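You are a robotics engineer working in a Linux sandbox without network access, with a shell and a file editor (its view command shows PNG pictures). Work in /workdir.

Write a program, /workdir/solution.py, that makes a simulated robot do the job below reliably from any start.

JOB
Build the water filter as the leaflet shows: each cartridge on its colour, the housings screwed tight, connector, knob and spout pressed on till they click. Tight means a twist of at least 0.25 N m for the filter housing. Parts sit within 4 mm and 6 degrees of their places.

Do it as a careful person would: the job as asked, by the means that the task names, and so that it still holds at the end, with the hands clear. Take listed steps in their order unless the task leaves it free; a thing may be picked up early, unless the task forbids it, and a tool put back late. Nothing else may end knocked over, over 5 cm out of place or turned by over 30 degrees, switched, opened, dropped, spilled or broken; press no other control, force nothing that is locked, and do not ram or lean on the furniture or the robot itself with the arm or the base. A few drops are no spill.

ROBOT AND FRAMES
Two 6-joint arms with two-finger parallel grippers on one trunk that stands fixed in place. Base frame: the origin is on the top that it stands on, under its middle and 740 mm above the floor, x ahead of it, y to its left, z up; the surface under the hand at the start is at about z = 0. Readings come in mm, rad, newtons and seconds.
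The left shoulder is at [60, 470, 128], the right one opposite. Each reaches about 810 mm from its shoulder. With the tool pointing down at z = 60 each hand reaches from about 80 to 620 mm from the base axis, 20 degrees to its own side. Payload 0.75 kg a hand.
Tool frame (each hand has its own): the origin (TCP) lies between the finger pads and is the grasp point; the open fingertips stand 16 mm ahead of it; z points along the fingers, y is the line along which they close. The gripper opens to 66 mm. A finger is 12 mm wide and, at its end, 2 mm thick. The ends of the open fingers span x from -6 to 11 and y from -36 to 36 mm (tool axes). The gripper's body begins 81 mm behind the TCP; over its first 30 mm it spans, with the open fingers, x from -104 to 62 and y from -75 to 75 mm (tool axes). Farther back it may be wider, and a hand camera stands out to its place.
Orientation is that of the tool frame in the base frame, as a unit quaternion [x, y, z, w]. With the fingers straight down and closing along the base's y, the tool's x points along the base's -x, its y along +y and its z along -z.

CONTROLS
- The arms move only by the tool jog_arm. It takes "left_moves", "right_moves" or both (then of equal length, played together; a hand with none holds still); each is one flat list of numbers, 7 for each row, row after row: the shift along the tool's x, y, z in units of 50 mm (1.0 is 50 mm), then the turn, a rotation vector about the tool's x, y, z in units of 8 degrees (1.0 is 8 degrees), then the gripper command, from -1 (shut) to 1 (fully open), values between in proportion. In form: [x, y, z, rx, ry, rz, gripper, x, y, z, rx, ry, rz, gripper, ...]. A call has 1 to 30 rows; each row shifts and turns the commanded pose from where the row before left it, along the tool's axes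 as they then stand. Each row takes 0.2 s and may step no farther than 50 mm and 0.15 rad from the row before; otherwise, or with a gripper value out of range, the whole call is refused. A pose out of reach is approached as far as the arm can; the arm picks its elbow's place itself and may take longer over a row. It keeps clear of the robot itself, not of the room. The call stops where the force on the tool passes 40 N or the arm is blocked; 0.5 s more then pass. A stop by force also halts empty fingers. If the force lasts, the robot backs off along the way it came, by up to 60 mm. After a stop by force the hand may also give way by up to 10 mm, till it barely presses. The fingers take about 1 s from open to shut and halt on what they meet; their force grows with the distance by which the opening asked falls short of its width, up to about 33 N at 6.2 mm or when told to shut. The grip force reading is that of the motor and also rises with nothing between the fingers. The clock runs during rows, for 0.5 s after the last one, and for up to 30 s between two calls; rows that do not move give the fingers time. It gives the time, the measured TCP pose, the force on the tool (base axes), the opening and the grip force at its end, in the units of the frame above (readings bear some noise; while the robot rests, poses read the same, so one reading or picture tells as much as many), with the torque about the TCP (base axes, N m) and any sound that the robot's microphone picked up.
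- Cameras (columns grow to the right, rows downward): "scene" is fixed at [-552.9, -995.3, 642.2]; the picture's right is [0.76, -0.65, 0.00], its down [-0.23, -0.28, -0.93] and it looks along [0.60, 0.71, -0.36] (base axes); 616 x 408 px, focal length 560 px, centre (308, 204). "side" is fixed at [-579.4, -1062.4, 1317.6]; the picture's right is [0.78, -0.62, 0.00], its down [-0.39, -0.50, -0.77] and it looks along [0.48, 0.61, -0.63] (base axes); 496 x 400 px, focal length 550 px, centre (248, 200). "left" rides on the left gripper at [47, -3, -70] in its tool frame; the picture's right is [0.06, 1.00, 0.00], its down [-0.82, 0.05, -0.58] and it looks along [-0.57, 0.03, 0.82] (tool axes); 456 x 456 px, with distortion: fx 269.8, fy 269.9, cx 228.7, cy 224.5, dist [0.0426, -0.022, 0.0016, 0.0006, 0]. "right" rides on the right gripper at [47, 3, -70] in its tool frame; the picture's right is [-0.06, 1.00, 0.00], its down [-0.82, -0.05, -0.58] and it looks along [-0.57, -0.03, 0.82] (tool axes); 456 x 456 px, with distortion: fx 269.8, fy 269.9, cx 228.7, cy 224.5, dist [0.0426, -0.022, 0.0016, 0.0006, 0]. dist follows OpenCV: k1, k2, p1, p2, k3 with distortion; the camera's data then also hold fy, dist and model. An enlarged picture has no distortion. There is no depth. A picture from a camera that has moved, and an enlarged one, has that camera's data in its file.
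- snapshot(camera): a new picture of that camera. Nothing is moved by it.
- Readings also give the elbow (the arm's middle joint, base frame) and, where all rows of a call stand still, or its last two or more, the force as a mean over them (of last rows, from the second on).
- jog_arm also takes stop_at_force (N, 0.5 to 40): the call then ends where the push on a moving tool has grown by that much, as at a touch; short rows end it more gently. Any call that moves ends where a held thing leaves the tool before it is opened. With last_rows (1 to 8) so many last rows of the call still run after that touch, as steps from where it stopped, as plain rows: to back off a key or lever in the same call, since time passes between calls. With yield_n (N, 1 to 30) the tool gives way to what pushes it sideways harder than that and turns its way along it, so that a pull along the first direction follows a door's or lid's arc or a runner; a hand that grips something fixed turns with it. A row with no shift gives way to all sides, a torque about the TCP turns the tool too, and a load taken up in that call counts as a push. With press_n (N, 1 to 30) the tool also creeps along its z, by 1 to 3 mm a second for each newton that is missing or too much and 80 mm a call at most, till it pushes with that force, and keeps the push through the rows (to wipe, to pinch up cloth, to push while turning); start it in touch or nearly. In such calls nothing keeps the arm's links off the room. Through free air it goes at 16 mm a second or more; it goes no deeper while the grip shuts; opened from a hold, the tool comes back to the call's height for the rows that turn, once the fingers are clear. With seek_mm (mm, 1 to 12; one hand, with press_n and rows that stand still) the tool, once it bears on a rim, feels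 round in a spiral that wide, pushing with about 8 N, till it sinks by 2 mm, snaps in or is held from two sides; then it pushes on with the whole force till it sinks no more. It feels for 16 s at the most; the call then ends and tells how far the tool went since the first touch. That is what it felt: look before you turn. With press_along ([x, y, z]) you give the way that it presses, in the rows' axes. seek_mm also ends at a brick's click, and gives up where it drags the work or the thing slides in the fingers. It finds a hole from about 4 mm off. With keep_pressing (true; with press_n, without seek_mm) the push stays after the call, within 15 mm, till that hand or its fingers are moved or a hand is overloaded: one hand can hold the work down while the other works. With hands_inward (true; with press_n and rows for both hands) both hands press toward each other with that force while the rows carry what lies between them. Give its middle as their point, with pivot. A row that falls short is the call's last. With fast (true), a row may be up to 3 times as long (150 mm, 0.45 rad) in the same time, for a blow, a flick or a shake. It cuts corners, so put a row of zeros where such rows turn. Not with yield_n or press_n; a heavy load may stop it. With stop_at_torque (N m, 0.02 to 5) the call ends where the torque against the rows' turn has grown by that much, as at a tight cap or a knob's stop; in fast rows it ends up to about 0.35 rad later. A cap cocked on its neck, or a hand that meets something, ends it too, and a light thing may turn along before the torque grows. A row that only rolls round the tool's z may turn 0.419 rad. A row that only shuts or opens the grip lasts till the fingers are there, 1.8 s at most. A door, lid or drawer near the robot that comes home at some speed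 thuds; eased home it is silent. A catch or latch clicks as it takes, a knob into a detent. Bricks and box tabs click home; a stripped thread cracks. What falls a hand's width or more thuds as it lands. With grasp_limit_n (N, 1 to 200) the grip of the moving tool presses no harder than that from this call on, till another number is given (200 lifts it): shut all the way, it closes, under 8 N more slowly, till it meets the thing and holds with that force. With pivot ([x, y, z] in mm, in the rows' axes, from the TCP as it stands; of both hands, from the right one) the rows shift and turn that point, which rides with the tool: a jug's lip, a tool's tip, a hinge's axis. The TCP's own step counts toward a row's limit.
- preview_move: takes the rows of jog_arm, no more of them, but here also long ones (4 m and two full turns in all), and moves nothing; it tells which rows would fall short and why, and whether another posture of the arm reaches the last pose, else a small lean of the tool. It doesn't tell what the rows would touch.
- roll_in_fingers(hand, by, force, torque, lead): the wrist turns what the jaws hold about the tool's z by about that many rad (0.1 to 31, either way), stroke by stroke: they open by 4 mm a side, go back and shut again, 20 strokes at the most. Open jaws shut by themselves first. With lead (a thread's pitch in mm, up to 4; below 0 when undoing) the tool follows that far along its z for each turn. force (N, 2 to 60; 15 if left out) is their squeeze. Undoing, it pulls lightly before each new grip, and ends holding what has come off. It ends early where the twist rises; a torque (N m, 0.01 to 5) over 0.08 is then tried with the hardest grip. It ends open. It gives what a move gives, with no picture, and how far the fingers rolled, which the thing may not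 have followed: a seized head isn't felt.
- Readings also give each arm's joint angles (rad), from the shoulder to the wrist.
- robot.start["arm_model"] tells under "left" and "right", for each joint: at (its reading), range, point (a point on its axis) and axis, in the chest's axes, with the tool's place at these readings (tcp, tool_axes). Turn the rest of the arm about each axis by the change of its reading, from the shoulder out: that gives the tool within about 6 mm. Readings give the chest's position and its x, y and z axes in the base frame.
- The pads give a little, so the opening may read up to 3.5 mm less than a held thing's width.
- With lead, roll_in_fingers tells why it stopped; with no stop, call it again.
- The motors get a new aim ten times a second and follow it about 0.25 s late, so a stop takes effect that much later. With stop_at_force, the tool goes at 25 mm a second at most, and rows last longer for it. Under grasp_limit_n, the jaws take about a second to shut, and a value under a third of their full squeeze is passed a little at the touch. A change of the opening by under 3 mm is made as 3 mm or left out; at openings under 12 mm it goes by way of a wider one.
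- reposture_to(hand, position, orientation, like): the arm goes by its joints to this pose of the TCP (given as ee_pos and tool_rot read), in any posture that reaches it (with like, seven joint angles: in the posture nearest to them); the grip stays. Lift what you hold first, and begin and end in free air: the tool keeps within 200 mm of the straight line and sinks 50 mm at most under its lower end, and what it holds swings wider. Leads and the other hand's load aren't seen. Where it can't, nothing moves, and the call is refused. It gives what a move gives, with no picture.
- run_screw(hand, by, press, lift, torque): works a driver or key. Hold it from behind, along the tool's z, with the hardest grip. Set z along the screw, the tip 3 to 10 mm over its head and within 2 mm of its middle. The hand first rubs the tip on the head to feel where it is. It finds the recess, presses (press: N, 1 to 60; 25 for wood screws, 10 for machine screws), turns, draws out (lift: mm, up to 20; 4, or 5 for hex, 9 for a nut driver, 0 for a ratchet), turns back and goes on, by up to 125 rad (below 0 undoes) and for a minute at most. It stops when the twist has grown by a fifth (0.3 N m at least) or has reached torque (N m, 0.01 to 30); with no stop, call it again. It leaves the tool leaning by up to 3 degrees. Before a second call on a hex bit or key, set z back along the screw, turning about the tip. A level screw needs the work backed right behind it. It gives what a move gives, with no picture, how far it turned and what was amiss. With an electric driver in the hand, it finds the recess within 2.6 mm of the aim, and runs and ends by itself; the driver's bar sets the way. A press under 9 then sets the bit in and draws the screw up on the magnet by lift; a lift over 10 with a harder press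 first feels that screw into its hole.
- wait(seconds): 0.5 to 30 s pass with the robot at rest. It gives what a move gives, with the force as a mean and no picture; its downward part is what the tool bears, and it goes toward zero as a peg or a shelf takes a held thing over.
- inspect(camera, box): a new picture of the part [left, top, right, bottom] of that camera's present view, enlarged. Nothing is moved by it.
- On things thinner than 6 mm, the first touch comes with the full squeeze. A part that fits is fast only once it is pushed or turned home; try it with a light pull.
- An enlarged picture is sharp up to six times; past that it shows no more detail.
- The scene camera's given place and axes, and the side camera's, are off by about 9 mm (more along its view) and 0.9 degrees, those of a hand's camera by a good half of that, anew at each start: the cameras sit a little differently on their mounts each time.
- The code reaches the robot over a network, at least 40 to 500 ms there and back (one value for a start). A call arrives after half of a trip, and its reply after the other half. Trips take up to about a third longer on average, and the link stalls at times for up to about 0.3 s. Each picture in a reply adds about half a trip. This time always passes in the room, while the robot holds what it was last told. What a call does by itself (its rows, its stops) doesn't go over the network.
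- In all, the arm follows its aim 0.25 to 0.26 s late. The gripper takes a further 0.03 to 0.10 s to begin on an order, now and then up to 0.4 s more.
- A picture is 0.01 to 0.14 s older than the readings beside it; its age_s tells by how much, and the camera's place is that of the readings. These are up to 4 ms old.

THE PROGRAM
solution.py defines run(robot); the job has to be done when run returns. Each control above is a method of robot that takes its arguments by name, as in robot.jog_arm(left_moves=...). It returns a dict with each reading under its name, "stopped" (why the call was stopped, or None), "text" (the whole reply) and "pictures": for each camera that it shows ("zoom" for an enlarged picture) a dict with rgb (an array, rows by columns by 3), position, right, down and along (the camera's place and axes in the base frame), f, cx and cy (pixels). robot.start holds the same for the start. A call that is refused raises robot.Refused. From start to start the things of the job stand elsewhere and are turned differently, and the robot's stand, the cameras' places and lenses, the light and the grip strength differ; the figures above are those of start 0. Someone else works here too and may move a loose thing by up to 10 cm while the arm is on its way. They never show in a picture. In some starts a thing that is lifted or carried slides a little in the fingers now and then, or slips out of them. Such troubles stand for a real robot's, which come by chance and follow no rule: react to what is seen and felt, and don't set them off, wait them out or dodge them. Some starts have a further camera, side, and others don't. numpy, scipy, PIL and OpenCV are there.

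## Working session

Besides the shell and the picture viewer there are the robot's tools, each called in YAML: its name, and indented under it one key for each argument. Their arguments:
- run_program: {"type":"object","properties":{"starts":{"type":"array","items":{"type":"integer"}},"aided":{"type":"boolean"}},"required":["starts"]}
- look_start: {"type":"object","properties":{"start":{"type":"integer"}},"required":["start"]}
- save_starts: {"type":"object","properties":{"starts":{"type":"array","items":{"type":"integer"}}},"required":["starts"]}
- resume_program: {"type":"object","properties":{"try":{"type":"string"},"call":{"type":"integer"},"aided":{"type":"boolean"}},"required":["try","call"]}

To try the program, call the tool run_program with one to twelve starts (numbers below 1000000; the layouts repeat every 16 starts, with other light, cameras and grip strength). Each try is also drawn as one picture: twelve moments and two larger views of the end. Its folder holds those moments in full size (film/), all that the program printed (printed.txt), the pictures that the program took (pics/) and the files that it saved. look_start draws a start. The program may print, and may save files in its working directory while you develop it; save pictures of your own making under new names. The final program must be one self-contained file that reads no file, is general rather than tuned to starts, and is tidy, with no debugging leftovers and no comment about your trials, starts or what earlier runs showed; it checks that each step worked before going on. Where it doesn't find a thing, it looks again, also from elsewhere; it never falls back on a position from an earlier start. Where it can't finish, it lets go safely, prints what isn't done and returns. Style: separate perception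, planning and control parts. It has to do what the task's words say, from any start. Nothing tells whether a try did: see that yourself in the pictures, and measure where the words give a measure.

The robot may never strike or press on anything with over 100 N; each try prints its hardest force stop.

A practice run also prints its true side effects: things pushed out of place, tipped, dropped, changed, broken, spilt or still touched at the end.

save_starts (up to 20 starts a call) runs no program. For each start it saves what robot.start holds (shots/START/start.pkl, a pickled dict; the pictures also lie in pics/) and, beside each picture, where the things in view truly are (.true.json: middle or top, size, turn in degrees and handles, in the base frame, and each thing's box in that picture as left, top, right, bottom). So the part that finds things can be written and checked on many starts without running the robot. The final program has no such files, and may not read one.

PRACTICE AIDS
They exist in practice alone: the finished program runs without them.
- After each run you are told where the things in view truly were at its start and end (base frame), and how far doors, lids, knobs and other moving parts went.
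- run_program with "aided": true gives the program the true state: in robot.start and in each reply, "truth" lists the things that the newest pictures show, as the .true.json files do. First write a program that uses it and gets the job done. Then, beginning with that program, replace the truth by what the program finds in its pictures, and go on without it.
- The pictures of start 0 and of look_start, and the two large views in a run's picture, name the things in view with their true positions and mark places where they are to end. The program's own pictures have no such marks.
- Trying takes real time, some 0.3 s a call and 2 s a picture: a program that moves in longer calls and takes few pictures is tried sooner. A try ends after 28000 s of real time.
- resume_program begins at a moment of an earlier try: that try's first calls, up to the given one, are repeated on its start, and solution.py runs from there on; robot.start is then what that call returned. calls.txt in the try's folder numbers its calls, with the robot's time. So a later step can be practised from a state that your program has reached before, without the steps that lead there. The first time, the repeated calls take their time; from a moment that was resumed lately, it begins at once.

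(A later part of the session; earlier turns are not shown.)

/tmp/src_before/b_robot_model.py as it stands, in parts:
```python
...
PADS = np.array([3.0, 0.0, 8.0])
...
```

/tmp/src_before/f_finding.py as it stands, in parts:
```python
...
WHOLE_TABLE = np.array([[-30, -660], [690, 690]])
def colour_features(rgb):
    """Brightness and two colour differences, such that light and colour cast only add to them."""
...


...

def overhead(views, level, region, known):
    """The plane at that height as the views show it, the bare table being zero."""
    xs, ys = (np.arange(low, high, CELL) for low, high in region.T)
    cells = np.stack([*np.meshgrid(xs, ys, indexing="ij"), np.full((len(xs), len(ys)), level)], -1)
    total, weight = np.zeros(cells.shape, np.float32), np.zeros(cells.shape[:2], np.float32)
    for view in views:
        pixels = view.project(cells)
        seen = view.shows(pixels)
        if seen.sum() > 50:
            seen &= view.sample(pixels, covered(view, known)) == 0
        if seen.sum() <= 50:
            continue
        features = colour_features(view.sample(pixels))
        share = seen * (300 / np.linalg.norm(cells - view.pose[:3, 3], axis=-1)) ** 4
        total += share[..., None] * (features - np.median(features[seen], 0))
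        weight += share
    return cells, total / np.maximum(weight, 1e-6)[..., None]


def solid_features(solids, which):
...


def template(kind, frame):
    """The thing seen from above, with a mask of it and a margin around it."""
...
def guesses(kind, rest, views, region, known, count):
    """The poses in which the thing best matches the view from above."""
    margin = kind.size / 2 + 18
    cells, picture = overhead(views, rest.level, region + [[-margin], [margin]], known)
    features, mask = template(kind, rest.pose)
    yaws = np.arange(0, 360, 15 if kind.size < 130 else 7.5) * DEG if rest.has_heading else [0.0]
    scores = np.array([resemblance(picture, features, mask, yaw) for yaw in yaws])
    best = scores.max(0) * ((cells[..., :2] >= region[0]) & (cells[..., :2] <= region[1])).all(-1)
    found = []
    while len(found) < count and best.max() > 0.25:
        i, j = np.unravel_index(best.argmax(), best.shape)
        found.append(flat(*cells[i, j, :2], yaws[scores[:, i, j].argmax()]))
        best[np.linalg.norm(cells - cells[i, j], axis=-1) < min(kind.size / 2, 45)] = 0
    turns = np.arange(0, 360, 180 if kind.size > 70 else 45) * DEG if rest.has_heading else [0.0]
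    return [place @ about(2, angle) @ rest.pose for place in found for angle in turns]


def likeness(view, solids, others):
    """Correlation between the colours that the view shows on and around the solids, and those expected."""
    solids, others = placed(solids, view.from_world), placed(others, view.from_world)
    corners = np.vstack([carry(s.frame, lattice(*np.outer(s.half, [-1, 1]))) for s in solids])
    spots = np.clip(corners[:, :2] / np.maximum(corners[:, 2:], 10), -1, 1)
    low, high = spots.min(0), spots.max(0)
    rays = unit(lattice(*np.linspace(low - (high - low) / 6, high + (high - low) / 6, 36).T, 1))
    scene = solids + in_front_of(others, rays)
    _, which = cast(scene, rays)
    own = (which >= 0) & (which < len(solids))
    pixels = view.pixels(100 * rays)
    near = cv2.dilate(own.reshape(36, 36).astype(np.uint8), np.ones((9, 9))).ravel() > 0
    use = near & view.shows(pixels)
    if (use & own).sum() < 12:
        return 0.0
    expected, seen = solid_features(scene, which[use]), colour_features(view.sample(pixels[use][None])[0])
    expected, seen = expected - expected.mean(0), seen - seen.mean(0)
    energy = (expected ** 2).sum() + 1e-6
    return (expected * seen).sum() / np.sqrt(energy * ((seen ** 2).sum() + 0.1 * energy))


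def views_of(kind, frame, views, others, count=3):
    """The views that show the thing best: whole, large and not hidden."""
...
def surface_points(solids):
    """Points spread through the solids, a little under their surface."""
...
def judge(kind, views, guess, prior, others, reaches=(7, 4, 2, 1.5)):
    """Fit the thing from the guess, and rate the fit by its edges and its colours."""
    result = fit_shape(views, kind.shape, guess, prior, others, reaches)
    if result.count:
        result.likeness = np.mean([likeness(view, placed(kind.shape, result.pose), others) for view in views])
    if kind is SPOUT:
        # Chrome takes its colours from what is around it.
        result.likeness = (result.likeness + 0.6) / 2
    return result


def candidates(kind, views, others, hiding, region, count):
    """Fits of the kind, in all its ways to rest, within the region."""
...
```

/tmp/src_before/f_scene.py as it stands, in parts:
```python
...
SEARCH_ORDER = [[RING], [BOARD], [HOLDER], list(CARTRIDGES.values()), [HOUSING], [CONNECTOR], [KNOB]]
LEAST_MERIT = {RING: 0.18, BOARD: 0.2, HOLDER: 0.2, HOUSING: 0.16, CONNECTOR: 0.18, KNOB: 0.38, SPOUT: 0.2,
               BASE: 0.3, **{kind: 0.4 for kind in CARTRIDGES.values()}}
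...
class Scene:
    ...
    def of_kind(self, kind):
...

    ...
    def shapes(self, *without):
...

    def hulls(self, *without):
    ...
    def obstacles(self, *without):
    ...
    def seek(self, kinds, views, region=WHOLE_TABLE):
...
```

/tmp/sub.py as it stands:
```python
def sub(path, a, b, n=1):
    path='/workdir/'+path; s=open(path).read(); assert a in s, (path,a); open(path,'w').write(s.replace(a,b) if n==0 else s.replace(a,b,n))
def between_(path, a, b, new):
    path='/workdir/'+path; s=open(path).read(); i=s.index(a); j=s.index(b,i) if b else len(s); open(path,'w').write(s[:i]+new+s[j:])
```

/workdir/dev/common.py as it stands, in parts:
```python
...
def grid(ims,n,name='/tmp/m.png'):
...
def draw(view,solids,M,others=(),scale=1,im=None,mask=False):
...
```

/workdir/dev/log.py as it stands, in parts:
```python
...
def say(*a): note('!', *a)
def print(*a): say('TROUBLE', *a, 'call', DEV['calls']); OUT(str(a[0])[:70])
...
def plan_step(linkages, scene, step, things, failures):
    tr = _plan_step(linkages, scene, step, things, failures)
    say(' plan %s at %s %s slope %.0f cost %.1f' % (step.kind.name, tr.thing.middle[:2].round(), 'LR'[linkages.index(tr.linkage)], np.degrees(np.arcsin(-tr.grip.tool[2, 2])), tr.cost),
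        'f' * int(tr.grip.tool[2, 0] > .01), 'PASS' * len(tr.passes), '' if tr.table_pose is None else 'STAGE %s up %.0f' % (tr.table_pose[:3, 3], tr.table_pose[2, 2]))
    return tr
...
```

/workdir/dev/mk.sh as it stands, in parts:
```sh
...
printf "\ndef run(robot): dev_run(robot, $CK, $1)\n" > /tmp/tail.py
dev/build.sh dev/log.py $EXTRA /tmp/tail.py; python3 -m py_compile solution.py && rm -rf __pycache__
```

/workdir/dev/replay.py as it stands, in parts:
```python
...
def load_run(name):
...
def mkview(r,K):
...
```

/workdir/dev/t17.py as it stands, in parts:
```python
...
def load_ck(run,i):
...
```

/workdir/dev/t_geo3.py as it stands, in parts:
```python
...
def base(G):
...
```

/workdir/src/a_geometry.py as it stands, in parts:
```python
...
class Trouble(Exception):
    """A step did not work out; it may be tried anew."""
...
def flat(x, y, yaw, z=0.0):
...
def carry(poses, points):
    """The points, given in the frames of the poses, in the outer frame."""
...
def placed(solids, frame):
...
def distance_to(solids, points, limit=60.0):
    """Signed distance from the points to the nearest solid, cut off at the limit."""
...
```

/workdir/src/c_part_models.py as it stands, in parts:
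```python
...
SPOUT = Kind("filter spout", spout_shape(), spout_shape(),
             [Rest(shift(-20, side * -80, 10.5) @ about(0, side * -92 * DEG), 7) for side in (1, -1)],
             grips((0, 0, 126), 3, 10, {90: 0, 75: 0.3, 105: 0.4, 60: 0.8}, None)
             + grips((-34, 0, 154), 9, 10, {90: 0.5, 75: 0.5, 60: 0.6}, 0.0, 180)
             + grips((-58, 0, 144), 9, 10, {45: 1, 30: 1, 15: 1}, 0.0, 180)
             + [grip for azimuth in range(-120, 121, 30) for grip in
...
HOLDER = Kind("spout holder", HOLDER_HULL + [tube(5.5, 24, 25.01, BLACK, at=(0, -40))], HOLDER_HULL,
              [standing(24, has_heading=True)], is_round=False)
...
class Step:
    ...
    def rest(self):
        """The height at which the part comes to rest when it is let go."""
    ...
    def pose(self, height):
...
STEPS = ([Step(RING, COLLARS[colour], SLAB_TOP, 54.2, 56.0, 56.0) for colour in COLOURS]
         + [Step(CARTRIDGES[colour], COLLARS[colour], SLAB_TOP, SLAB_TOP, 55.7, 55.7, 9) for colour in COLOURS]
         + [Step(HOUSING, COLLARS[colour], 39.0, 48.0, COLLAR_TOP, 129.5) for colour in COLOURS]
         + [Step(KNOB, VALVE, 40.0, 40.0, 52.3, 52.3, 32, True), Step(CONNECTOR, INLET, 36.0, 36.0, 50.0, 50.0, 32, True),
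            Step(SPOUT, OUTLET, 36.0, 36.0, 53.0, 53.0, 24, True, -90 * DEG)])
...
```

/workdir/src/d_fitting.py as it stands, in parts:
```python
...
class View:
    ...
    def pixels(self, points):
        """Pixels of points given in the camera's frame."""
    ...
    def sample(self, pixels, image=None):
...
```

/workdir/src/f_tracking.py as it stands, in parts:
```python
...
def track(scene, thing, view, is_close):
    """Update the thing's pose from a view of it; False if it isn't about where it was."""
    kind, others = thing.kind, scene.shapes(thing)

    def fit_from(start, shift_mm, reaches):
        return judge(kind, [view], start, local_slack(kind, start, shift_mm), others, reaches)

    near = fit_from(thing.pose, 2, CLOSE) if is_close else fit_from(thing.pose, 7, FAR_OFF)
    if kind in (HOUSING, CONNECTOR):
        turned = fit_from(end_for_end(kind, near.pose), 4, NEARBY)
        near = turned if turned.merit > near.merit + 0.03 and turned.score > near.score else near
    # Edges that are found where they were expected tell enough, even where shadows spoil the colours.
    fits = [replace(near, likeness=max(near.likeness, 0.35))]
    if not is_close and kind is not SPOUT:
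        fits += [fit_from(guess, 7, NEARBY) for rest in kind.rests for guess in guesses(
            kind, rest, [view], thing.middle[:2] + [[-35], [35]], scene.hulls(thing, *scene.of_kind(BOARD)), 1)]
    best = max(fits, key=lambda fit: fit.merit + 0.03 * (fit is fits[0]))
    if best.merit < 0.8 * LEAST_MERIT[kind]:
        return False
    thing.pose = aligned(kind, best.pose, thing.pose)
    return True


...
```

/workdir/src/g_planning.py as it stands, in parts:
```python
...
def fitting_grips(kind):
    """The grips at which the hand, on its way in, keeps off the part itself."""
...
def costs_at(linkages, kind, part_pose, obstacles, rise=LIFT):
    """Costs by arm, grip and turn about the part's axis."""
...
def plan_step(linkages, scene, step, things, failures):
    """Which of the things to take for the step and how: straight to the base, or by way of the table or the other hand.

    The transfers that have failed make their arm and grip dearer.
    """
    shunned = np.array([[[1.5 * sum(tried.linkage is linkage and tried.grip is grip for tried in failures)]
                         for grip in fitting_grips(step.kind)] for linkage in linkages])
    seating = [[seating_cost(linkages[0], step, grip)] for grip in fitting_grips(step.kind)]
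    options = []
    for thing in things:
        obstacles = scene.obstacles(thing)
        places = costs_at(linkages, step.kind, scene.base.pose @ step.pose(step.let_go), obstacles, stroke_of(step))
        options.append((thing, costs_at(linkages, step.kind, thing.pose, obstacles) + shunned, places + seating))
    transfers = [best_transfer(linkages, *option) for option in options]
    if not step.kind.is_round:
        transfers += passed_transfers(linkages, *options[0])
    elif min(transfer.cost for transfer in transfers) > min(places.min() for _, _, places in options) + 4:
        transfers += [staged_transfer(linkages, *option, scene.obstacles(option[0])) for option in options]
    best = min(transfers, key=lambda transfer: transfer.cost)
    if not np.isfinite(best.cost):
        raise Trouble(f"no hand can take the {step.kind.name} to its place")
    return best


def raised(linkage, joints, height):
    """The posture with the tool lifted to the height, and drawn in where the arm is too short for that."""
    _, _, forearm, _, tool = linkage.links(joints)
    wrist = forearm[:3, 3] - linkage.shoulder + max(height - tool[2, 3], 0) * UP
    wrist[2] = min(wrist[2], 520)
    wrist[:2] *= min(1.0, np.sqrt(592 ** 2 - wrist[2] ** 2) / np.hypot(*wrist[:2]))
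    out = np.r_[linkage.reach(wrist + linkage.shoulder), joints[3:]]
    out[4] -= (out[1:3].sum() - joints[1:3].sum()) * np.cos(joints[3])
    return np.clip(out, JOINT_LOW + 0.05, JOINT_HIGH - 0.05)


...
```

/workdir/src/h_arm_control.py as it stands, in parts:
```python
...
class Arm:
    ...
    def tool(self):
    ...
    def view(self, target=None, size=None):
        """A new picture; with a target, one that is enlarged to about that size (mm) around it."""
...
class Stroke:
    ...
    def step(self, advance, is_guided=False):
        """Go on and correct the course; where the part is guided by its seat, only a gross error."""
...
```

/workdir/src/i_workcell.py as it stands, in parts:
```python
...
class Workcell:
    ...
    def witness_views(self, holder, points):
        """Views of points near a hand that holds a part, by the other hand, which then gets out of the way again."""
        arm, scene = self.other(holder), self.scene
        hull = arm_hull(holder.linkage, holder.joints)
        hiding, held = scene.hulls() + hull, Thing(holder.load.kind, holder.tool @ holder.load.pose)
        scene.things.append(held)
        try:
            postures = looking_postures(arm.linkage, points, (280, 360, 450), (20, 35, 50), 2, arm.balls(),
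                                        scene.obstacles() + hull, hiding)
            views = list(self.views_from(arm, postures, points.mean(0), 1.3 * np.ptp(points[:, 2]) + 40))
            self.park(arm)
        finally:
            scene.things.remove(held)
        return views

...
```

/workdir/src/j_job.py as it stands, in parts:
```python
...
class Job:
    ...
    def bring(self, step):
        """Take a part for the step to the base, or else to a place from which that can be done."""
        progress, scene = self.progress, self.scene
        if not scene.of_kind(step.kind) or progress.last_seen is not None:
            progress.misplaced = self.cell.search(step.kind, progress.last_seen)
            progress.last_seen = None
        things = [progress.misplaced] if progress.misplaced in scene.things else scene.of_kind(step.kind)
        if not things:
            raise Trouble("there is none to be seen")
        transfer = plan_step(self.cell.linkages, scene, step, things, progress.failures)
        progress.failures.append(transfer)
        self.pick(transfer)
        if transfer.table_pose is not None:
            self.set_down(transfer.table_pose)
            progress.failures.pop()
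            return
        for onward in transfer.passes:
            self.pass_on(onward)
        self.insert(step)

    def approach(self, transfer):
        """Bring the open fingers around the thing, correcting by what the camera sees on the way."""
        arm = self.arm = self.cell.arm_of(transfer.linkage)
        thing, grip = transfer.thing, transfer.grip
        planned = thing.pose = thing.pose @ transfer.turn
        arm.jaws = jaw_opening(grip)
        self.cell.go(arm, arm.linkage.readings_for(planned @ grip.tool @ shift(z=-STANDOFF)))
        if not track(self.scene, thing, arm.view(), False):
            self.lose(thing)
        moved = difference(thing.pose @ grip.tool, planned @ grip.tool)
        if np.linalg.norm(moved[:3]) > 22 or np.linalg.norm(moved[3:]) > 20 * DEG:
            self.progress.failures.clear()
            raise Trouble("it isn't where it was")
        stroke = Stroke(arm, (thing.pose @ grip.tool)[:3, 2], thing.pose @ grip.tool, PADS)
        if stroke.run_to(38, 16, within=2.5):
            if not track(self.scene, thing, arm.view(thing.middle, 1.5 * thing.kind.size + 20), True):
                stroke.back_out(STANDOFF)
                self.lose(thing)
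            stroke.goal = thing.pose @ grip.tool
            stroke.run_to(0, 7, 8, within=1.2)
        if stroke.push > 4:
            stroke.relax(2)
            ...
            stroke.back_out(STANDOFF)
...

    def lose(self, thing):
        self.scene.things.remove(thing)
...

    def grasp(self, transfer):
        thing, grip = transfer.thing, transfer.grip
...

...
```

View /tmp/m.png

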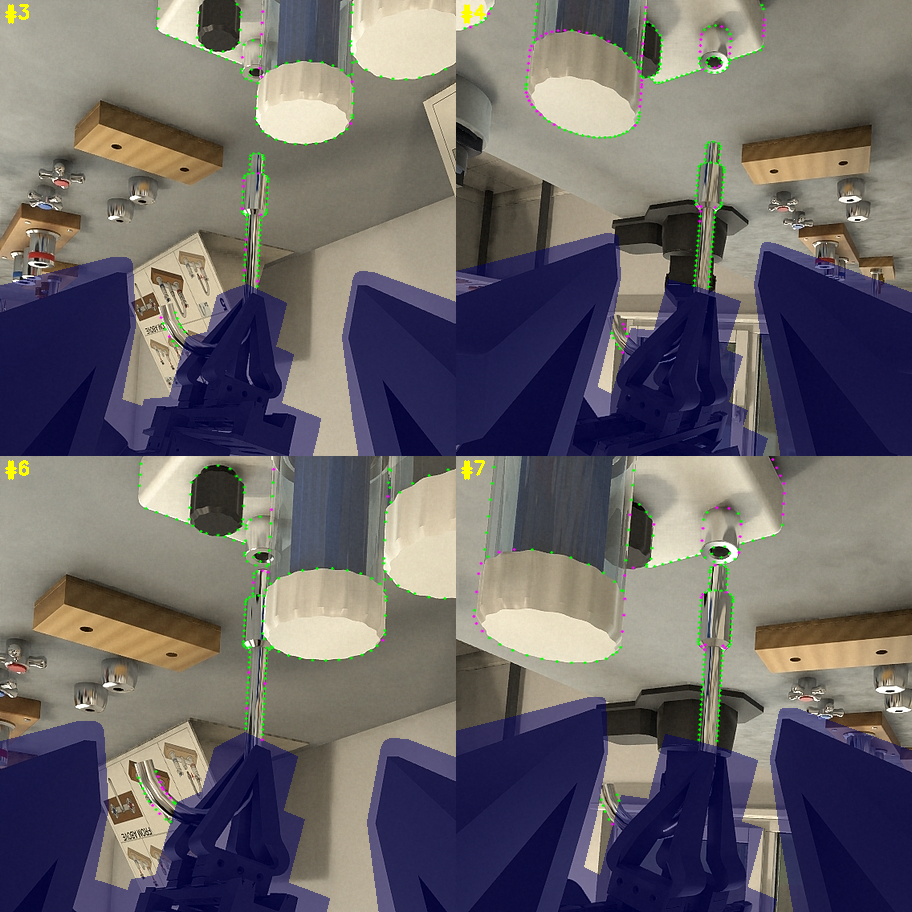

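```bash
cd /workdir; sed -i 's/(280, 360, 450), (20, 35, 50)/(340, 420, 500), (20, 35, 50)/' src/i_workcell.py; cd dev; cat t17.py | head -30; cat t21.py; grep -a -A300 "plan filter spout" ../runs/039_start44/trace.txt | grep -a -v "adv" | cut -c1-230 | tail -32
```

```text
exec(open('/workdir/dev/replay.py').read())
def load_ck(run,i):
    st=pickle.load(open(glob.glob(f'/workdir/runs/{run}*')[0]+'/ck%02d.pkl'%i,'rb')); L=[]
    for side,a in zip(SHOULDERS,st['arms']):
        k=Linkage(side,a['mount']); k.errors=a['errors']; k.calibrated=True; L.append(k)
    return st,L,mkscene(st['scene'])
if __name__=='__main__' and sys.argv[0].endswith('t17.py'):
    st,L,S=load_ck('036',10); print(st['parked'],[a['aim'] for a in st['arms']])
    tr=plan_step(L,S,STEPS[10],[]); goal=tr.linkage.readings_for(tr.thing.pose@tr.turn@tr.grip.tool@shift(z=-STANDOFF))
    print(goal, L[0].true_tool(goal))
    for k,(a,b) in ((1,(st['arms'][1]['aim'],parking_posture(L[1]))),(0,(st['arms'][0]['aim'],goal))):
        o=1-k; ob=S.obstacles()+arm_hull(L[o],parking_posture(L[o])); balls=hand_balls(66)
        print(k,clearances(L[k],np.array([a,b]),balls,ob),clearances(L[k],np.array([a,b]),hand_balls(37),ob))
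        try: print(len(plan_route(L[k],a,b,balls,ob)))
        except Trouble as e: print(e)
    for h in (0,150,210,280,350,420):
        q=raised(L[0],goal,h); print(h,q,L[0].true_tool(q)[:3,3],np.minimum(*clearances(L[0],between(L[0],[goal,q],18,.14),balls,ob)).round())
        print(np.minimum(*clearances(L[0],between(L[0],[q,raised(L[0],a,h)],18,.14),balls,ob)).round())
exec(open('common.py').read()); from t_lay import ALL
def prep(s,i):
    K,V,B=load_survey(survey_dir(s)); S=load_scene(s); S.fence_off(); L=list(K.values())
    if s==10: S.things.append(Thing(HOUSING,flat(274,-211,100*DEG)@HOUSING.rests[0].pose))
    sp=S.of_kind(SPOUT)[0]; T=[x for x in ALL[s] if x['name']=='filter spout'][0]; sp.pose=flat(*sp.pose[:2,3],(T['yaw']-90)*DEG,4)@about(1,2.7*DEG)
    for step in STEPS[:i]: S.things.remove(S.of_kind(step.kind)[0]); S.mount(step,step.home)
    return L,S
def gname(g): return 'z%.0f'%carry(g.tool,PADS)[2]+'%s%.0f@%.0f'%('_'+'f'*int(g.tool[2,0]>.01),np.degrees(np.arcsin(-g.tool[2,2].clip(-1,1))),np.degrees(np.arctan2(g.tool[1,1],g.tool[0,1]))-90)
if sys.argv[0].endswith('t21.py'):
  i=int(sys.argv[1]); step=STEPS[i]
  for s in map(int,sys.argv[2:]):
    L,S=prep(s,i); th=S.of_kind(step.kind)[0]; ob=S.obstacles(th); G=fitting_grips(step.kind)
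    seat=S.base.pose@step.pose(step.let_go)
    pl=costs_at(L,step.kind,seat,ob,stroke_of(step)).min(2); pk=costs_at(L,step.kind,th.pose,ob).min(2)
    blind=[not sees_seat(L[0],step,g,step.clear+15) for g in G]
    print(s,'at',th.pose[:2,3].round(),'seat',seat[:2,3].round(),'yaw',round(heading(seat)/DEG))
    for nm,c in (('pick',pk),('place',pl)):
        for a in (0,1): print('  ',nm,'LR'[a],' '.join('%s%s:%.1f'%(gname(g),'!'*b,x) for g,x,b in zip(G,c[a],blind) if np.isfinite(x)))
   track_load #95 True 0.45/0.00/48 0.76/0.00/66 0.59/0.00/63 0.55/0.00/58 0.50/0.00/58 0.39/0.00/46 0.50/0.00/37 d[-18.3  -6.9  -2.8] r[ 2.  -7.8  0.3] at [235.6  -4.7 136.1] TRUE [222. -16. 100.] y-31 t2 z[20.0, 181.0]
  > approach 949
!    track #96 False 0.72/0.00/82 d[0. 0. 0.] r[0. 0. 0.] at [236.1  -4.  136.2] TRUE [222. -17.  99.] y-31 t2 z[18.0, 179.0]
   track_load #97 True 0.81/0.00/41 d[-0.  -0.1 -0. ] r[ 0. -0. -0.] at [235.8  -5.4 134. ] TRUE [222. -17.  98.] y-31 t2 z[18.0, 179.0]
  > approach 953
!    track #98 False 0.76/0.01/80 d[0. 0. 0.] r[0. 0. 0.] at [235.9  -4.7 134.1] TRUE [222. -17.  98.] y-31 t2 z[17.0, 179.0]
   track_load #99 True 0.79/0.00/43 d[-0.  -0.1 -0. ] r[ 0. -0. -0.] at [235.8  -5.5 133.5] TRUE [222. -17.  98.] y-31 t2 z[17.0, 179.0]
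  > approach 957
!    track #100 False 0.75/0.01/80 d[0. 0. 0.] r[0. 0. 0.] at [236.   -4.8 133.7] TRUE [222. -18.  98.] y-31 t2 z[17.0, 179.0]
! TROUBLE filter spout: it has gone from its place call 960
  > recover 960
  > set_down 964
  > hover 964
   track_load #101 True 0.62/0.00/39 d[-0.2 -0.1 -0.1] r[-0.  -0.1  0.2] at [ 314.3 -200.9  103.8] TRUE [ 322. -232.   85.] y-30 t58 z[32.0, 138.0]
  > release 979
!  plan filter spout at [ 313. -199.] R slope -0 cost 4.8  PASS 
  > pick 985
  > approach 985
!    track #102 False 0.22/0.37/113 d[0. 0. 0.] r[0. 0. 0.] at [ 312.6 -199.4   61.8] TRUE [ 326. -251.    8.] y146 t92 z[-4.0, 20.0]
! TROUBLE filter spout: it has gone from its place call 987
  > recover 987
! TROUBLE filter spout: no hand can take the filter spout to its place call 1019
  > recover 1019
! TROUBLE filter spout: no hand can take the filter spout to its place call 1020
  > recover 1020
! TROUBLE filter spout: no hand can take the filter spout to its place call 1021
  > recover 1021
! TROUBLE filter spout: no hand can take the filter spout to its place call 1022
  > recover 1022
! TROUBLE filter spout: no hand can take the filter spout to its place call 1023
  > recover 1023
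! GIVEN UP the filter spout didn't get into its place
```

```bash
cd /workdir/dev; cat > t24.py <<'EOF'
exec(open('t17.py').read())
def gname(g): return 'z%.0f'%carry(g.tool,PADS)[2]+'%s%.0f@%.0f'%('_'+'f'*int(g.tool[2,0]>.01),np.degrees(np.arcsin(-g.tool[2,2].clip(-1,1))),np.degrees(np.arctan2(g.tool[1,1],g.tool[0,1]))-90)
rng=np.random.default_rng(0)
for run in sys.argv[1:]:
    st,L,S=load_ck(run,11); step=STEPS[11]; th=S.of_kind(SPOUT)[0]; G=fitting_grips(SPOUT)
    seat=S.base.pose@step.pose(step.let_go); print(run,'seat',seat[:2,3],'holder',th.pose[:2,3])
    for k in range(10):
        while True:
            u=rng.random(); p=u*seat[:2,3]+(1-u)*S.of_kind(HOLDER)[0].pose[:2,3]+rng.normal(0,50,2) if S.of_kind(HOLDER) else seat[:2,3]+rng.normal(0,100,2)
            th.pose=flat(*p,rng.random()*6.28)@SPOUT.rests[k%2].pose
            room=distance_to(S.hulls(th),carry(th.pose,surface_points(SPOUT.hull))).min()
            if room>2: break
        ob=S.obstacles(th); pk=costs_at(L,SPOUT,th.pose,ob).min(2)
        try: tr=plan_step(L,S,step,[th],[]); res='%.1f %s %d'%(tr.cost,gname(tr.grip),len(tr.passes))
        except Trouble as e: res='NONE'
        print('  ',p.round(),'room %.0f'%room,res,'| picks',np.isfinite(pk).sum(1), [gname(g) for g,c in zip(G,pk.min(0)) if np.isfinite(c)][:6] if res=='NONE' else '')
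EOF
time python3 t24.py 039_start44 039_start34
```

```text
039_start44 seat [268.9  285.99] holder [383.26 -59.05]
   [237. 101.] room 17 4.8 z32_-0@90 1 | picks [4 2] 
   [300. 119.] room 13 2.8 z34_30@-90 0 | picks [7 3] 
   [302. 129.] room 60 9.5 z32_-0@90 2 | picks [7 3] 
   [374. 209.] room 32 4.4 z34_f30@-270 0 | picks [6 0] 
   [304. 128.] room 30 9.5 z32_-0@90 2 | picks [6 0] 
   [203.  74.] room 27 2.5 z34_40@-90 0 | picks [7 5] 
   [270. 108.] room 33 9.7 z33_15@90 2 | picks [7 0] 
   [243.  62.] room 60 2.6 z34_40@-90 0 | picks [7 5] 
   [315. 127.] room 21 9.5 z32_-0@90 2 | picks [5 0] 
   [248.  83.] room 60 2.5 z34_40@-90 0 | picks [7 2] 
039_start34 seat [329.62 -33.39] holder [ 380.3  -285.07]
   [ 387. -204.] room 11 10.9 z32_-0@90 2 | picks [0 6] 
   [ 382. -192.] room 11 2.7 z33_15@-90 0 | picks [0 7] 
   [ 329. -153.] room 11 10.7 z32_-0@90 2 | picks [0 5] 
   [ 303. -158.] room 54 2.6 z33_15@-90 0 | picks [1 7] 
   [400. -94.] room 31 10.9 z32_-0@90 2 | picks [0 2] 
   [ 231. -156.] room 60 2.6 z33_15@-90 0 | picks [2 7] 
   [ 401. -152.] room 21 10.7 z32_-0@90 2 | picks [0 6] 
   [ 280. -120.] room 28 2.5 z34_40@-90 0 | picks [0 7] 
   [ 410. -144.] room 19 10.7 z32_-0@90 2 | picks [0 7] 
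   [ 282. -198.] room 9 2.6 z33_15@-90 0 | picks [0 7] 
real	0m16.087s
user	0m16.135s
sys	0m0.064s
```

```bash
cd /workdir/dev; cat > a_tmp.py <<'EOF'
exec(open('t17.py').read())
st,L,S=load_ck('039_start44',11); step=STEPS[11]; th=S.of_kind(SPOUT)[0]; G=fitting_grips(SPOUT)
R,K=load_run('039_start44'); print(len(R),[ (n,r['call']) for n,r in enumerate(R)][-8:])
S.things.remove(th); V=[mkview(r,K) for r in R[103:106]]
S.seek([SPOUT],V,np.array([313,-199])+[[-190],[190]]); th=S.of_kind(SPOUT)[0]; print(th.pose.round(2), [ (f.frame[:3,3],f.half) for f in S.fences[:1]])
print([(x['name'],x['centre']) for x in R[104]['truth']])
for ob in (S.obstacles(th),S.hulls(th),[]):
    print(costs_at(L,SPOUT,th.pose,ob).min(2).min(1))
ims=[]
for v in V:
    im=v.rgb.copy(); draw(v,SPOUT.shape,th.pose,[],im=im); ims.append(im)
grid(ims,3)
EOF
python3 a_tmp.py
```

```text
118 [(110, 1004), (111, 1006), (112, 1009), (113, 1011), (114, 1013), (115, 1015), (116, 1017), (117, 1019)]Traceback (most recent call last):
  File "/workdir/dev/a_tmp.py", line 5, in <module>
    S.seek([SPOUT],V,np.array([313,-199])+[[-190],[190]]); th=S.of_kind(SPOUT)[0]; print(th.pose.round(2), [ (f.frame[:3,3],f.half) for f in S.fences[:1]])
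                                                              ~~~~~~~~~~~~~~~~^^^
IndexError: list index out of range
```

View /tmp/m.png

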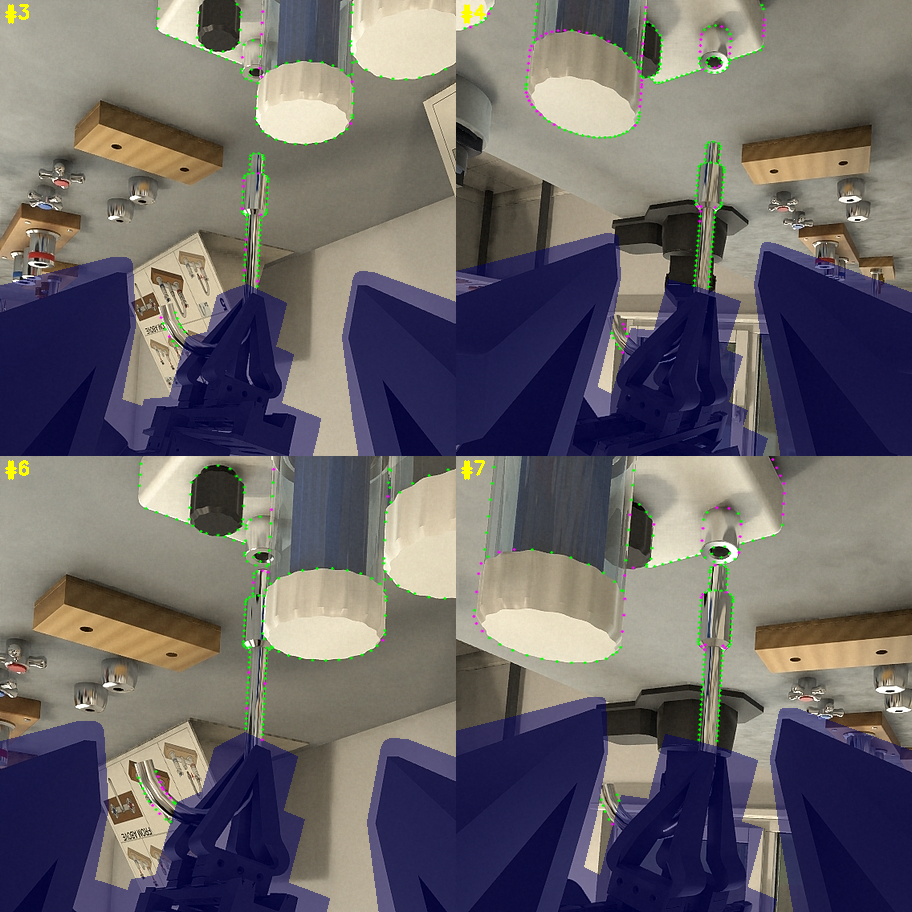

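```bash
cd /workdir/dev; cat > a_tmp.py <<'EOF'
exec(open('t17.py').read())
st,L,S=load_ck('039_start44',11); step=STEPS[11]; th=S.of_kind(SPOUT)[0]; G=fitting_grips(SPOUT)
R,K=load_run('039_start44')
S.things.remove(th); V=[mkview(r,K) for r in R[103:106]]
reg=np.array([313,-199])+[[-190],[190]]
F=candidates(SPOUT,V,S.shapes(),S.hulls(),reg,4)
for f in sorted(F,key=lambda f:-f.merit)[:8]: print('%.2f %.2f %d'%(f.score,f.likeness,f.count),carry(f.pose,[31,0,80]))
best=max(F,key=lambda f:f.merit); ims=[]
for v in V:
    im=v.rgb.copy(); draw(v,SPOUT.shape,best.pose,[],im=im); ims.append(im)
cells,pic=overhead(V,7,reg+[[-100],[100]],S.hulls()); ims.append(cv2.resize(np.clip(128+pic[...,:1]*200,0,255).astype(np.uint8).repeat(3,2),(456,456)))
f,m=template(SPOUT,SPOUT.rests[0].pose); ims.append(cv2.resize(np.clip(128+(f[...,:1]-f[0,0,0])*200*m[...,None],0,255).astype(np.uint8).repeat(3,2),(456,456)))
grid(ims,3)
V=[mkview(r,K) for r in R[106:]]
F=candidates(SPOUT,V,S.shapes(),S.hulls(),WHOLE_TABLE,4)
for f in sorted(F,key=lambda f:-f.merit)[:4]: print('sweep %.2f %.2f %d'%(f.score,f.likeness,f.count),carry(f.pose,[31,0,80]))
EOF
python3 a_tmp.py
```

```text
0.30 0.47 61 [ 134.9  -397.53    8.35]
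0.35 0.40 248 [ 348.86 -258.56    7.34]
0.30 0.40 233 [ 355.29 -262.46    8.63]
0.24 0.41 79 [ 166.76 -343.09    8.01]
0.31 0.26 86 [ 198.51 -356.9     8.26]
0.14 0.48 57 [ 148.54 -376.39    7.55]
0.18 0.34 148 [ 161.04 -343.83    8.35]
0.19 0.29 157 [ 185.38 -316.32    8.43]
sweep 0.44 0.50 138 [ 582.64 -513.98    8.09]
sweep 0.46 0.46 45 [ 319.63 -657.57    7.51]
sweep 0.39 0.37 133 [ 528.63 -665.08    7.77]
sweep 0.46 0.28 108 [ 527.05 -663.2     8.11]
```

View /tmp/m.png

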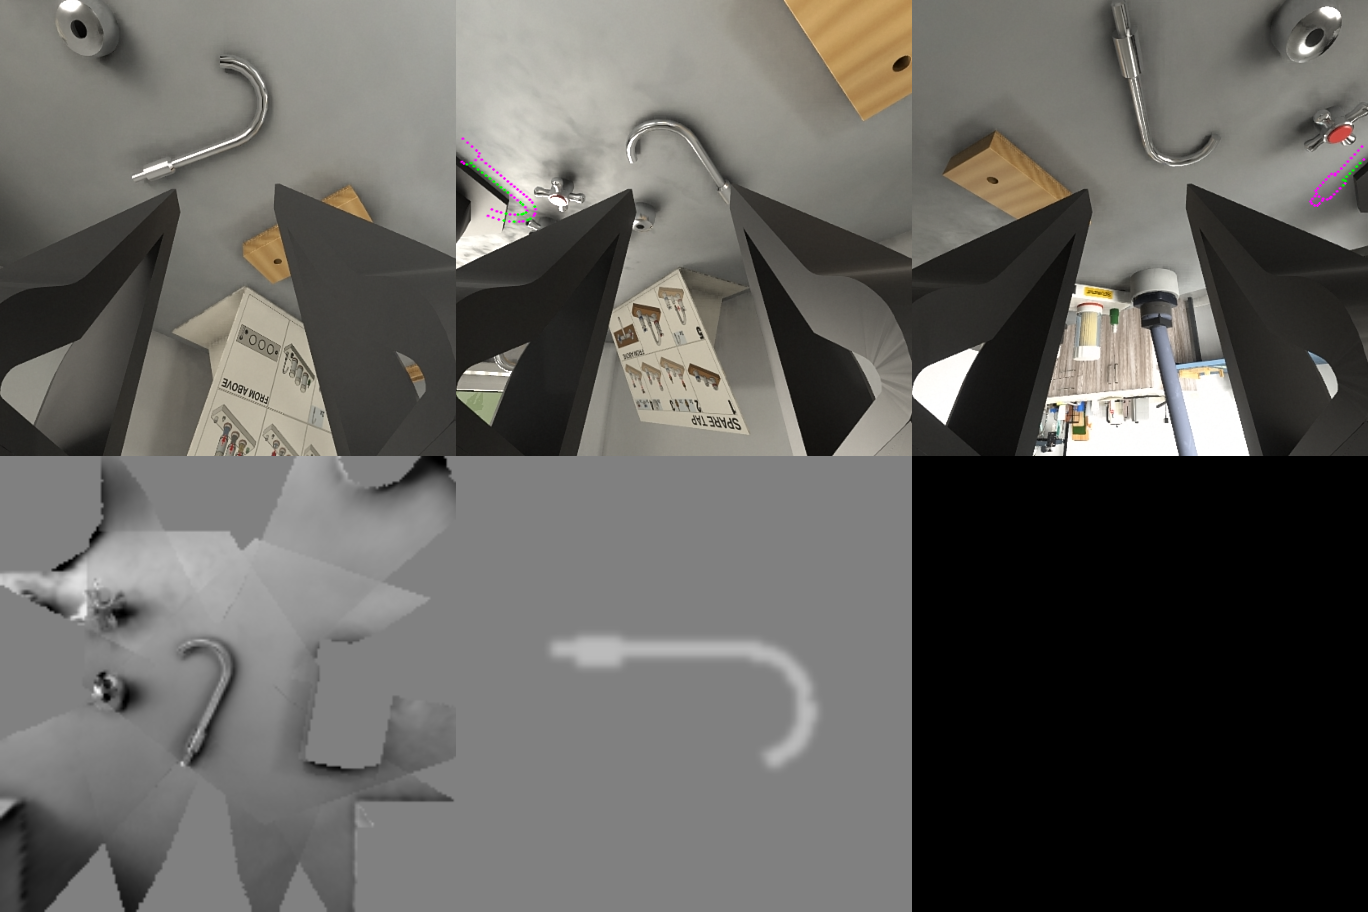

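```bash
cd /workdir; cat > /tmp/e.py <<'EOF'
exec(open('/tmp/sub.py').read())
F='src/f_finding.py'
sub(F,'''def overhead(views, level, region, known):
    """The plane at that height as the views show it, the bare table being zero."""''','''def glitter(view):
    """The picture with fine contrast turned into brightness: chrome has much of that, but no colour of its own."""
    detail = np.abs(view.image - cv2.GaussianBlur(view.image, (0, 0), 2.0)).mean(2)
    return cv2.merge([100 + 8 * cv2.GaussianBlur(np.minimum(detail, 12), (0, 0), 1.2)] * 3)


def overhead(views, level, region, known, is_chrome):
    """The plane at that height as the views show it, the bare table being zero."""''')
sub(F,'colour_features(view.sample(pixels))\n        share','colour_features(view.sample(pixels, glitter(view) if is_chrome else None))\n        share')
sub(F,'region + [[-margin], [margin]], known)','region + [[-margin], [margin]], known, kind is SPOUT)')
sub(F,'''    if result.count:
        result.likeness = np.mean([likeness(view, placed(kind.shape, result.pose), others) for view in views])
    if kind is SPOUT:
        # Chrome takes its colours from what is around it.
        result.likeness = (result.likeness + 0.6) / 2
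''','''    if kind is SPOUT:
        # Chrome takes its colours from what is around it.
        result.likeness = 0.5
    elif result.count:
        result.likeness = np.mean([likeness(view, placed(kind.shape, result.pose), others) for view in views])
''')
sub('src/f_scene.py','SPOUT: 0.2,','SPOUT: 0.27,')
EOF
python3 /tmp/e.py; cd dev; cat > a_tmp.py <<'EOF'
exec(open('t17.py').read())
ims=[]
for run,a,b,near in (('039_start44',103,106,(313,-199)),('039_start44',106,118,None),('039_start43',119,122,(170,274))):
    st,L,S=load_ck(run,11); th=S.of_kind(SPOUT)[0]
    R,K=load_run(run)
    S.things.remove(th); V=[mkview(r,K) for r in R[a:b]]
    reg=np.array(near)+[[-190],[190]] if near else WHOLE_TABLE
    F=candidates(SPOUT,V,S.shapes(),S.hulls(),reg,4)
    print(run,[x['centre'] for r in R[a:b] for x in r['truth'] if 'filter spout'==x['name']][:1])
    for f in sorted(F,key=lambda f:-f.merit)[:5]: print('%.2f %.2f %d'%(f.score,f.likeness,f.count),carry(f.pose,[31,0,80]))
    best=max(F,key=lambda f:f.merit)
    v=(views_of(SPOUT,best.pose,V,[])+V)[0]; im=v.rgb.copy(); draw(v,SPOUT.shape,best.pose,[],im=im); ims.append(im)
    cells,pic=overhead(V,7,reg+[[-100],[100]],S.hulls(),True); ims.append(cv2.resize(np.clip(128+pic[...,:1]*200,0,255).astype(np.uint8).repeat(3,2),(456,456)))
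grid(ims[::2]+ims[1::2],3)
EOF
python3 a_tmp.py
```

```text
039_start44 [[326.0, -251.0, 8.0]]
0.58 0.50 258 [ 329.88 -249.06    5.66]
0.37 0.50 224 [ 376.2  -202.09    7.7 ]
0.32 0.50 260 [ 346.34 -187.6     6.94]
0.29 0.50 225 [ 298.86 -274.51    8.03]
0.29 0.50 250 [ 345.84 -254.45    6.92]
039_start44 [[326.0, -251.0, 8.0]]
0.50 0.50 205 [ 329.79 -249.52    9.03]
0.46 0.50 147 [498.13  35.28   9.18]
0.44 0.50 136 [ 496.2  -551.78    6.84]
0.43 0.50 142 [ 595.99 -514.1     7.76]
0.33 0.50 226 [ 354.96 -192.14    9.48]
039_start43 [[194.0, 280.0, 8.0]]
0.56 0.50 275 [196.36 275.79   7.29]
0.37 0.50 229 [219.13 269.17   7.24]
0.35 0.50 154 [263.81 256.04   8.37]
0.32 0.50 270 [184.15 214.49   7.34]
0.30 0.50 257 [157.32 295.12   6.91]
```

View /tmp/m.png

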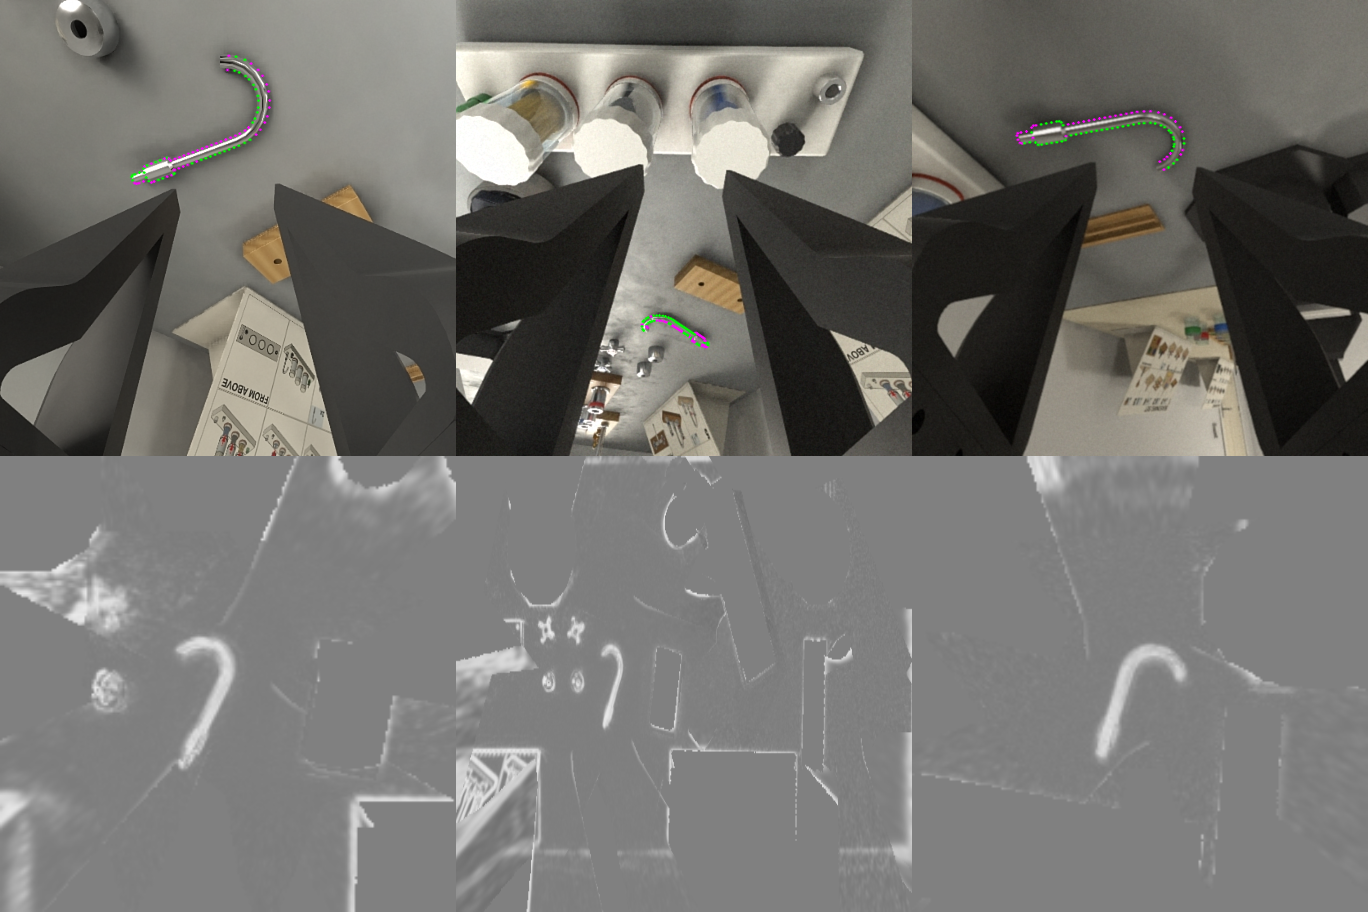

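```bash
cd /workdir; cat > /tmp/e.py <<'EOF'
exec(open('/tmp/sub.py').read())
F='src/f_finding.py'
between_(F,'def glitter','def overhead','''def appearance(view, kind):
    """The picture in which to seek the kind. Chrome has no colour of its own, so for it fine contrast counts as brightness."""
    if kind is not SPOUT:
        return view.image
    detail = np.abs(view.image - cv2.GaussianBlur(view.image, (0, 0), 2.0)).mean(2)
    return cv2.merge([100 + 8 * cv2.GaussianBlur(np.minimum(detail, 12), (0, 0), 1.2)] * 3)


''')
sub(F,'def overhead(views, level, region, known, is_chrome):','def overhead(kind, views, level, region, known):')
sub(F,'glitter(view) if is_chrome else None','appearance(view, kind)')
sub(F,'overhead(views, rest.level, region + [[-margin], [margin]], known, kind is SPOUT)','overhead(kind, views, rest.level, region + [[-margin], [margin]], known)')
between_(F,'''    if kind is SPOUT:
        # Chrome''','    return result','''    if result.count:
        result.likeness = np.mean([likeness(kind, view, result.pose, others) for view in views])
''')
sub(F,'''def likeness(view, solids, others):
    """Correlation between the colours that the view shows on and around the solids, and those expected."""
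    solids, others = placed(solids, view.from_world), placed(others, view.from_world)''','''def likeness(kind, view, frame, others):
    """Correlation between the colours that the view shows on and around the thing, and those expected."""
    solids, others = placed(kind.shape, view.from_world @ frame), placed(others, view.from_world)''')
sub(F,'''    expected, seen = solid_features(scene, which[use]), colour_features(view.sample(pixels[use][None])[0])
''','''    expected = solid_features(scene, which[use])
    seen = colour_features(view.sample(pixels[use][None], appearance(view, kind))[0])
''')
sub('src/f_scene.py','SPOUT: 0.27,','SPOUT: 0.2,')
EOF
python3 /tmp/e.py; cd dev; sed -i 's/overhead(V,7,reg+\[\[-100\],\[100\]\],S.hulls(),True)/overhead(SPOUT,V,7,reg+[[-100],[100]],S.hulls())/' a_tmp.py; python3 a_tmp.py; IF='not ok or FITS[0].merit<0.25' python3 t22.py track spout 039
```

```text
039_start44 [[326.0, -251.0, 8.0]]
0.58 0.74 258 [ 329.88 -249.06    5.66]
0.37 0.58 224 [ 376.2  -202.09    7.7 ]
0.29 0.59 250 [ 345.84 -254.45    6.92]
0.32 0.47 260 [ 346.34 -187.6     6.94]
0.29 0.38 225 [ 298.86 -274.51    8.03]
039_start44 [[326.0, -251.0, 8.0]]
0.50 0.62 205 [ 329.79 -249.52    9.03]
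0.44 0.38 136 [ 496.2  -551.78    6.84]
0.32 0.46 246 [ 373.66 -203.61    8.75]
0.33 0.39 226 [ 354.96 -192.14    9.48]
0.43 0.27 142 [ 595.99 -514.1     7.76]
039_start43 [[194.0, 280.0, 8.0]]
0.56 0.75 275 [196.36 275.79   7.29]
0.37 0.60 229 [219.13 269.17   7.24]
0.32 0.52 270 [184.15 214.49   7.34]
0.35 0.39 154 [263.81 256.04   8.37]
0.28 0.47 276 [203.15 208.42   7.25]
03943 #108 True moved 0.9 turned 0 dz 34 yaw -30.0/-30 tilt 2/3 0.80/0.22/115
03943 #118 False moved 0.0 turned 0 dz 54 yaw 150.0/-10 tilt 60/92 0.20/0.09/125
03943 #128 True moved 4.7 turned 2 dz 37 yaw 29.1/31 tilt 3/2 0.47/0.32/103
03943 #129 True moved 0.1 turned 0 dz 38 yaw 29.4/30 tilt 3/2 0.53/0.42/132
03944 #93 True moved 3.3 turned 0 dz 35 yaw -40.6/-41 tilt 4/3 0.79/0.15/41
03944 #94 True moved 0.6 turned 1 dz 35 yaw -40.1/-41 tilt 4/3 0.82/0.18/57
03944 #102 False moved 0.0 turned 0 dz 54 yaw -30.0/146 tilt 60/92 0.22/-0.06/113
```

```bash
cd /workdir; cat > /tmp/e.py <<'EOF'
exec(open('/tmp/sub.py').read())
J='src/j_job.py'
sub('src/f_tracking.py','max(near.likeness, 0.35)','max(near.likeness, 0.4)')
sub(J,'''        transfer = plan_step(self.cell.linkages, scene, step, things, progress.failures)
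''','''        transfer = plan_step(self.cell.linkages, scene, step, things, progress.failures)
        if not np.isfinite(transfer.cost):
            self.doubt(things[0], "no hand can take it from there to its place")
''')
sub(J,'''            self.lose(thing)
        moved''','''            self.doubt(thing, "it has gone from its place")
        moved''')
sub(J,'self.lose(thing)','self.doubt(thing, "it can\'t be made out from close by")')
between_(J,'    def lose(','    def grasp','''    def doubt(self, thing, reason):
        """Give up the attempt, and have the thing looked for anew."""
        self.scene.things.remove(thing)
        self.progress.last_seen = thing.middle
        self.progress.failures.clear()
        raise Trouble(reason)

''')
between_('src/g_planning.py','''    best = min(transfers, key=lambda transfer: transfer.cost)
    if not np.isfinite(best.cost):''','def raised','''    return min(transfers, key=lambda transfer: transfer.cost)


''')
sub('dev/log.py',"    say(' plan %s at","    if not np.isfinite(tr.cost): say(' plan NONE', [t.middle for t in things]); return tr\n    say(' plan %s at")
EOF
python3 /tmp/e.py; dev/mk.sh None
```

```text
(no output)
```

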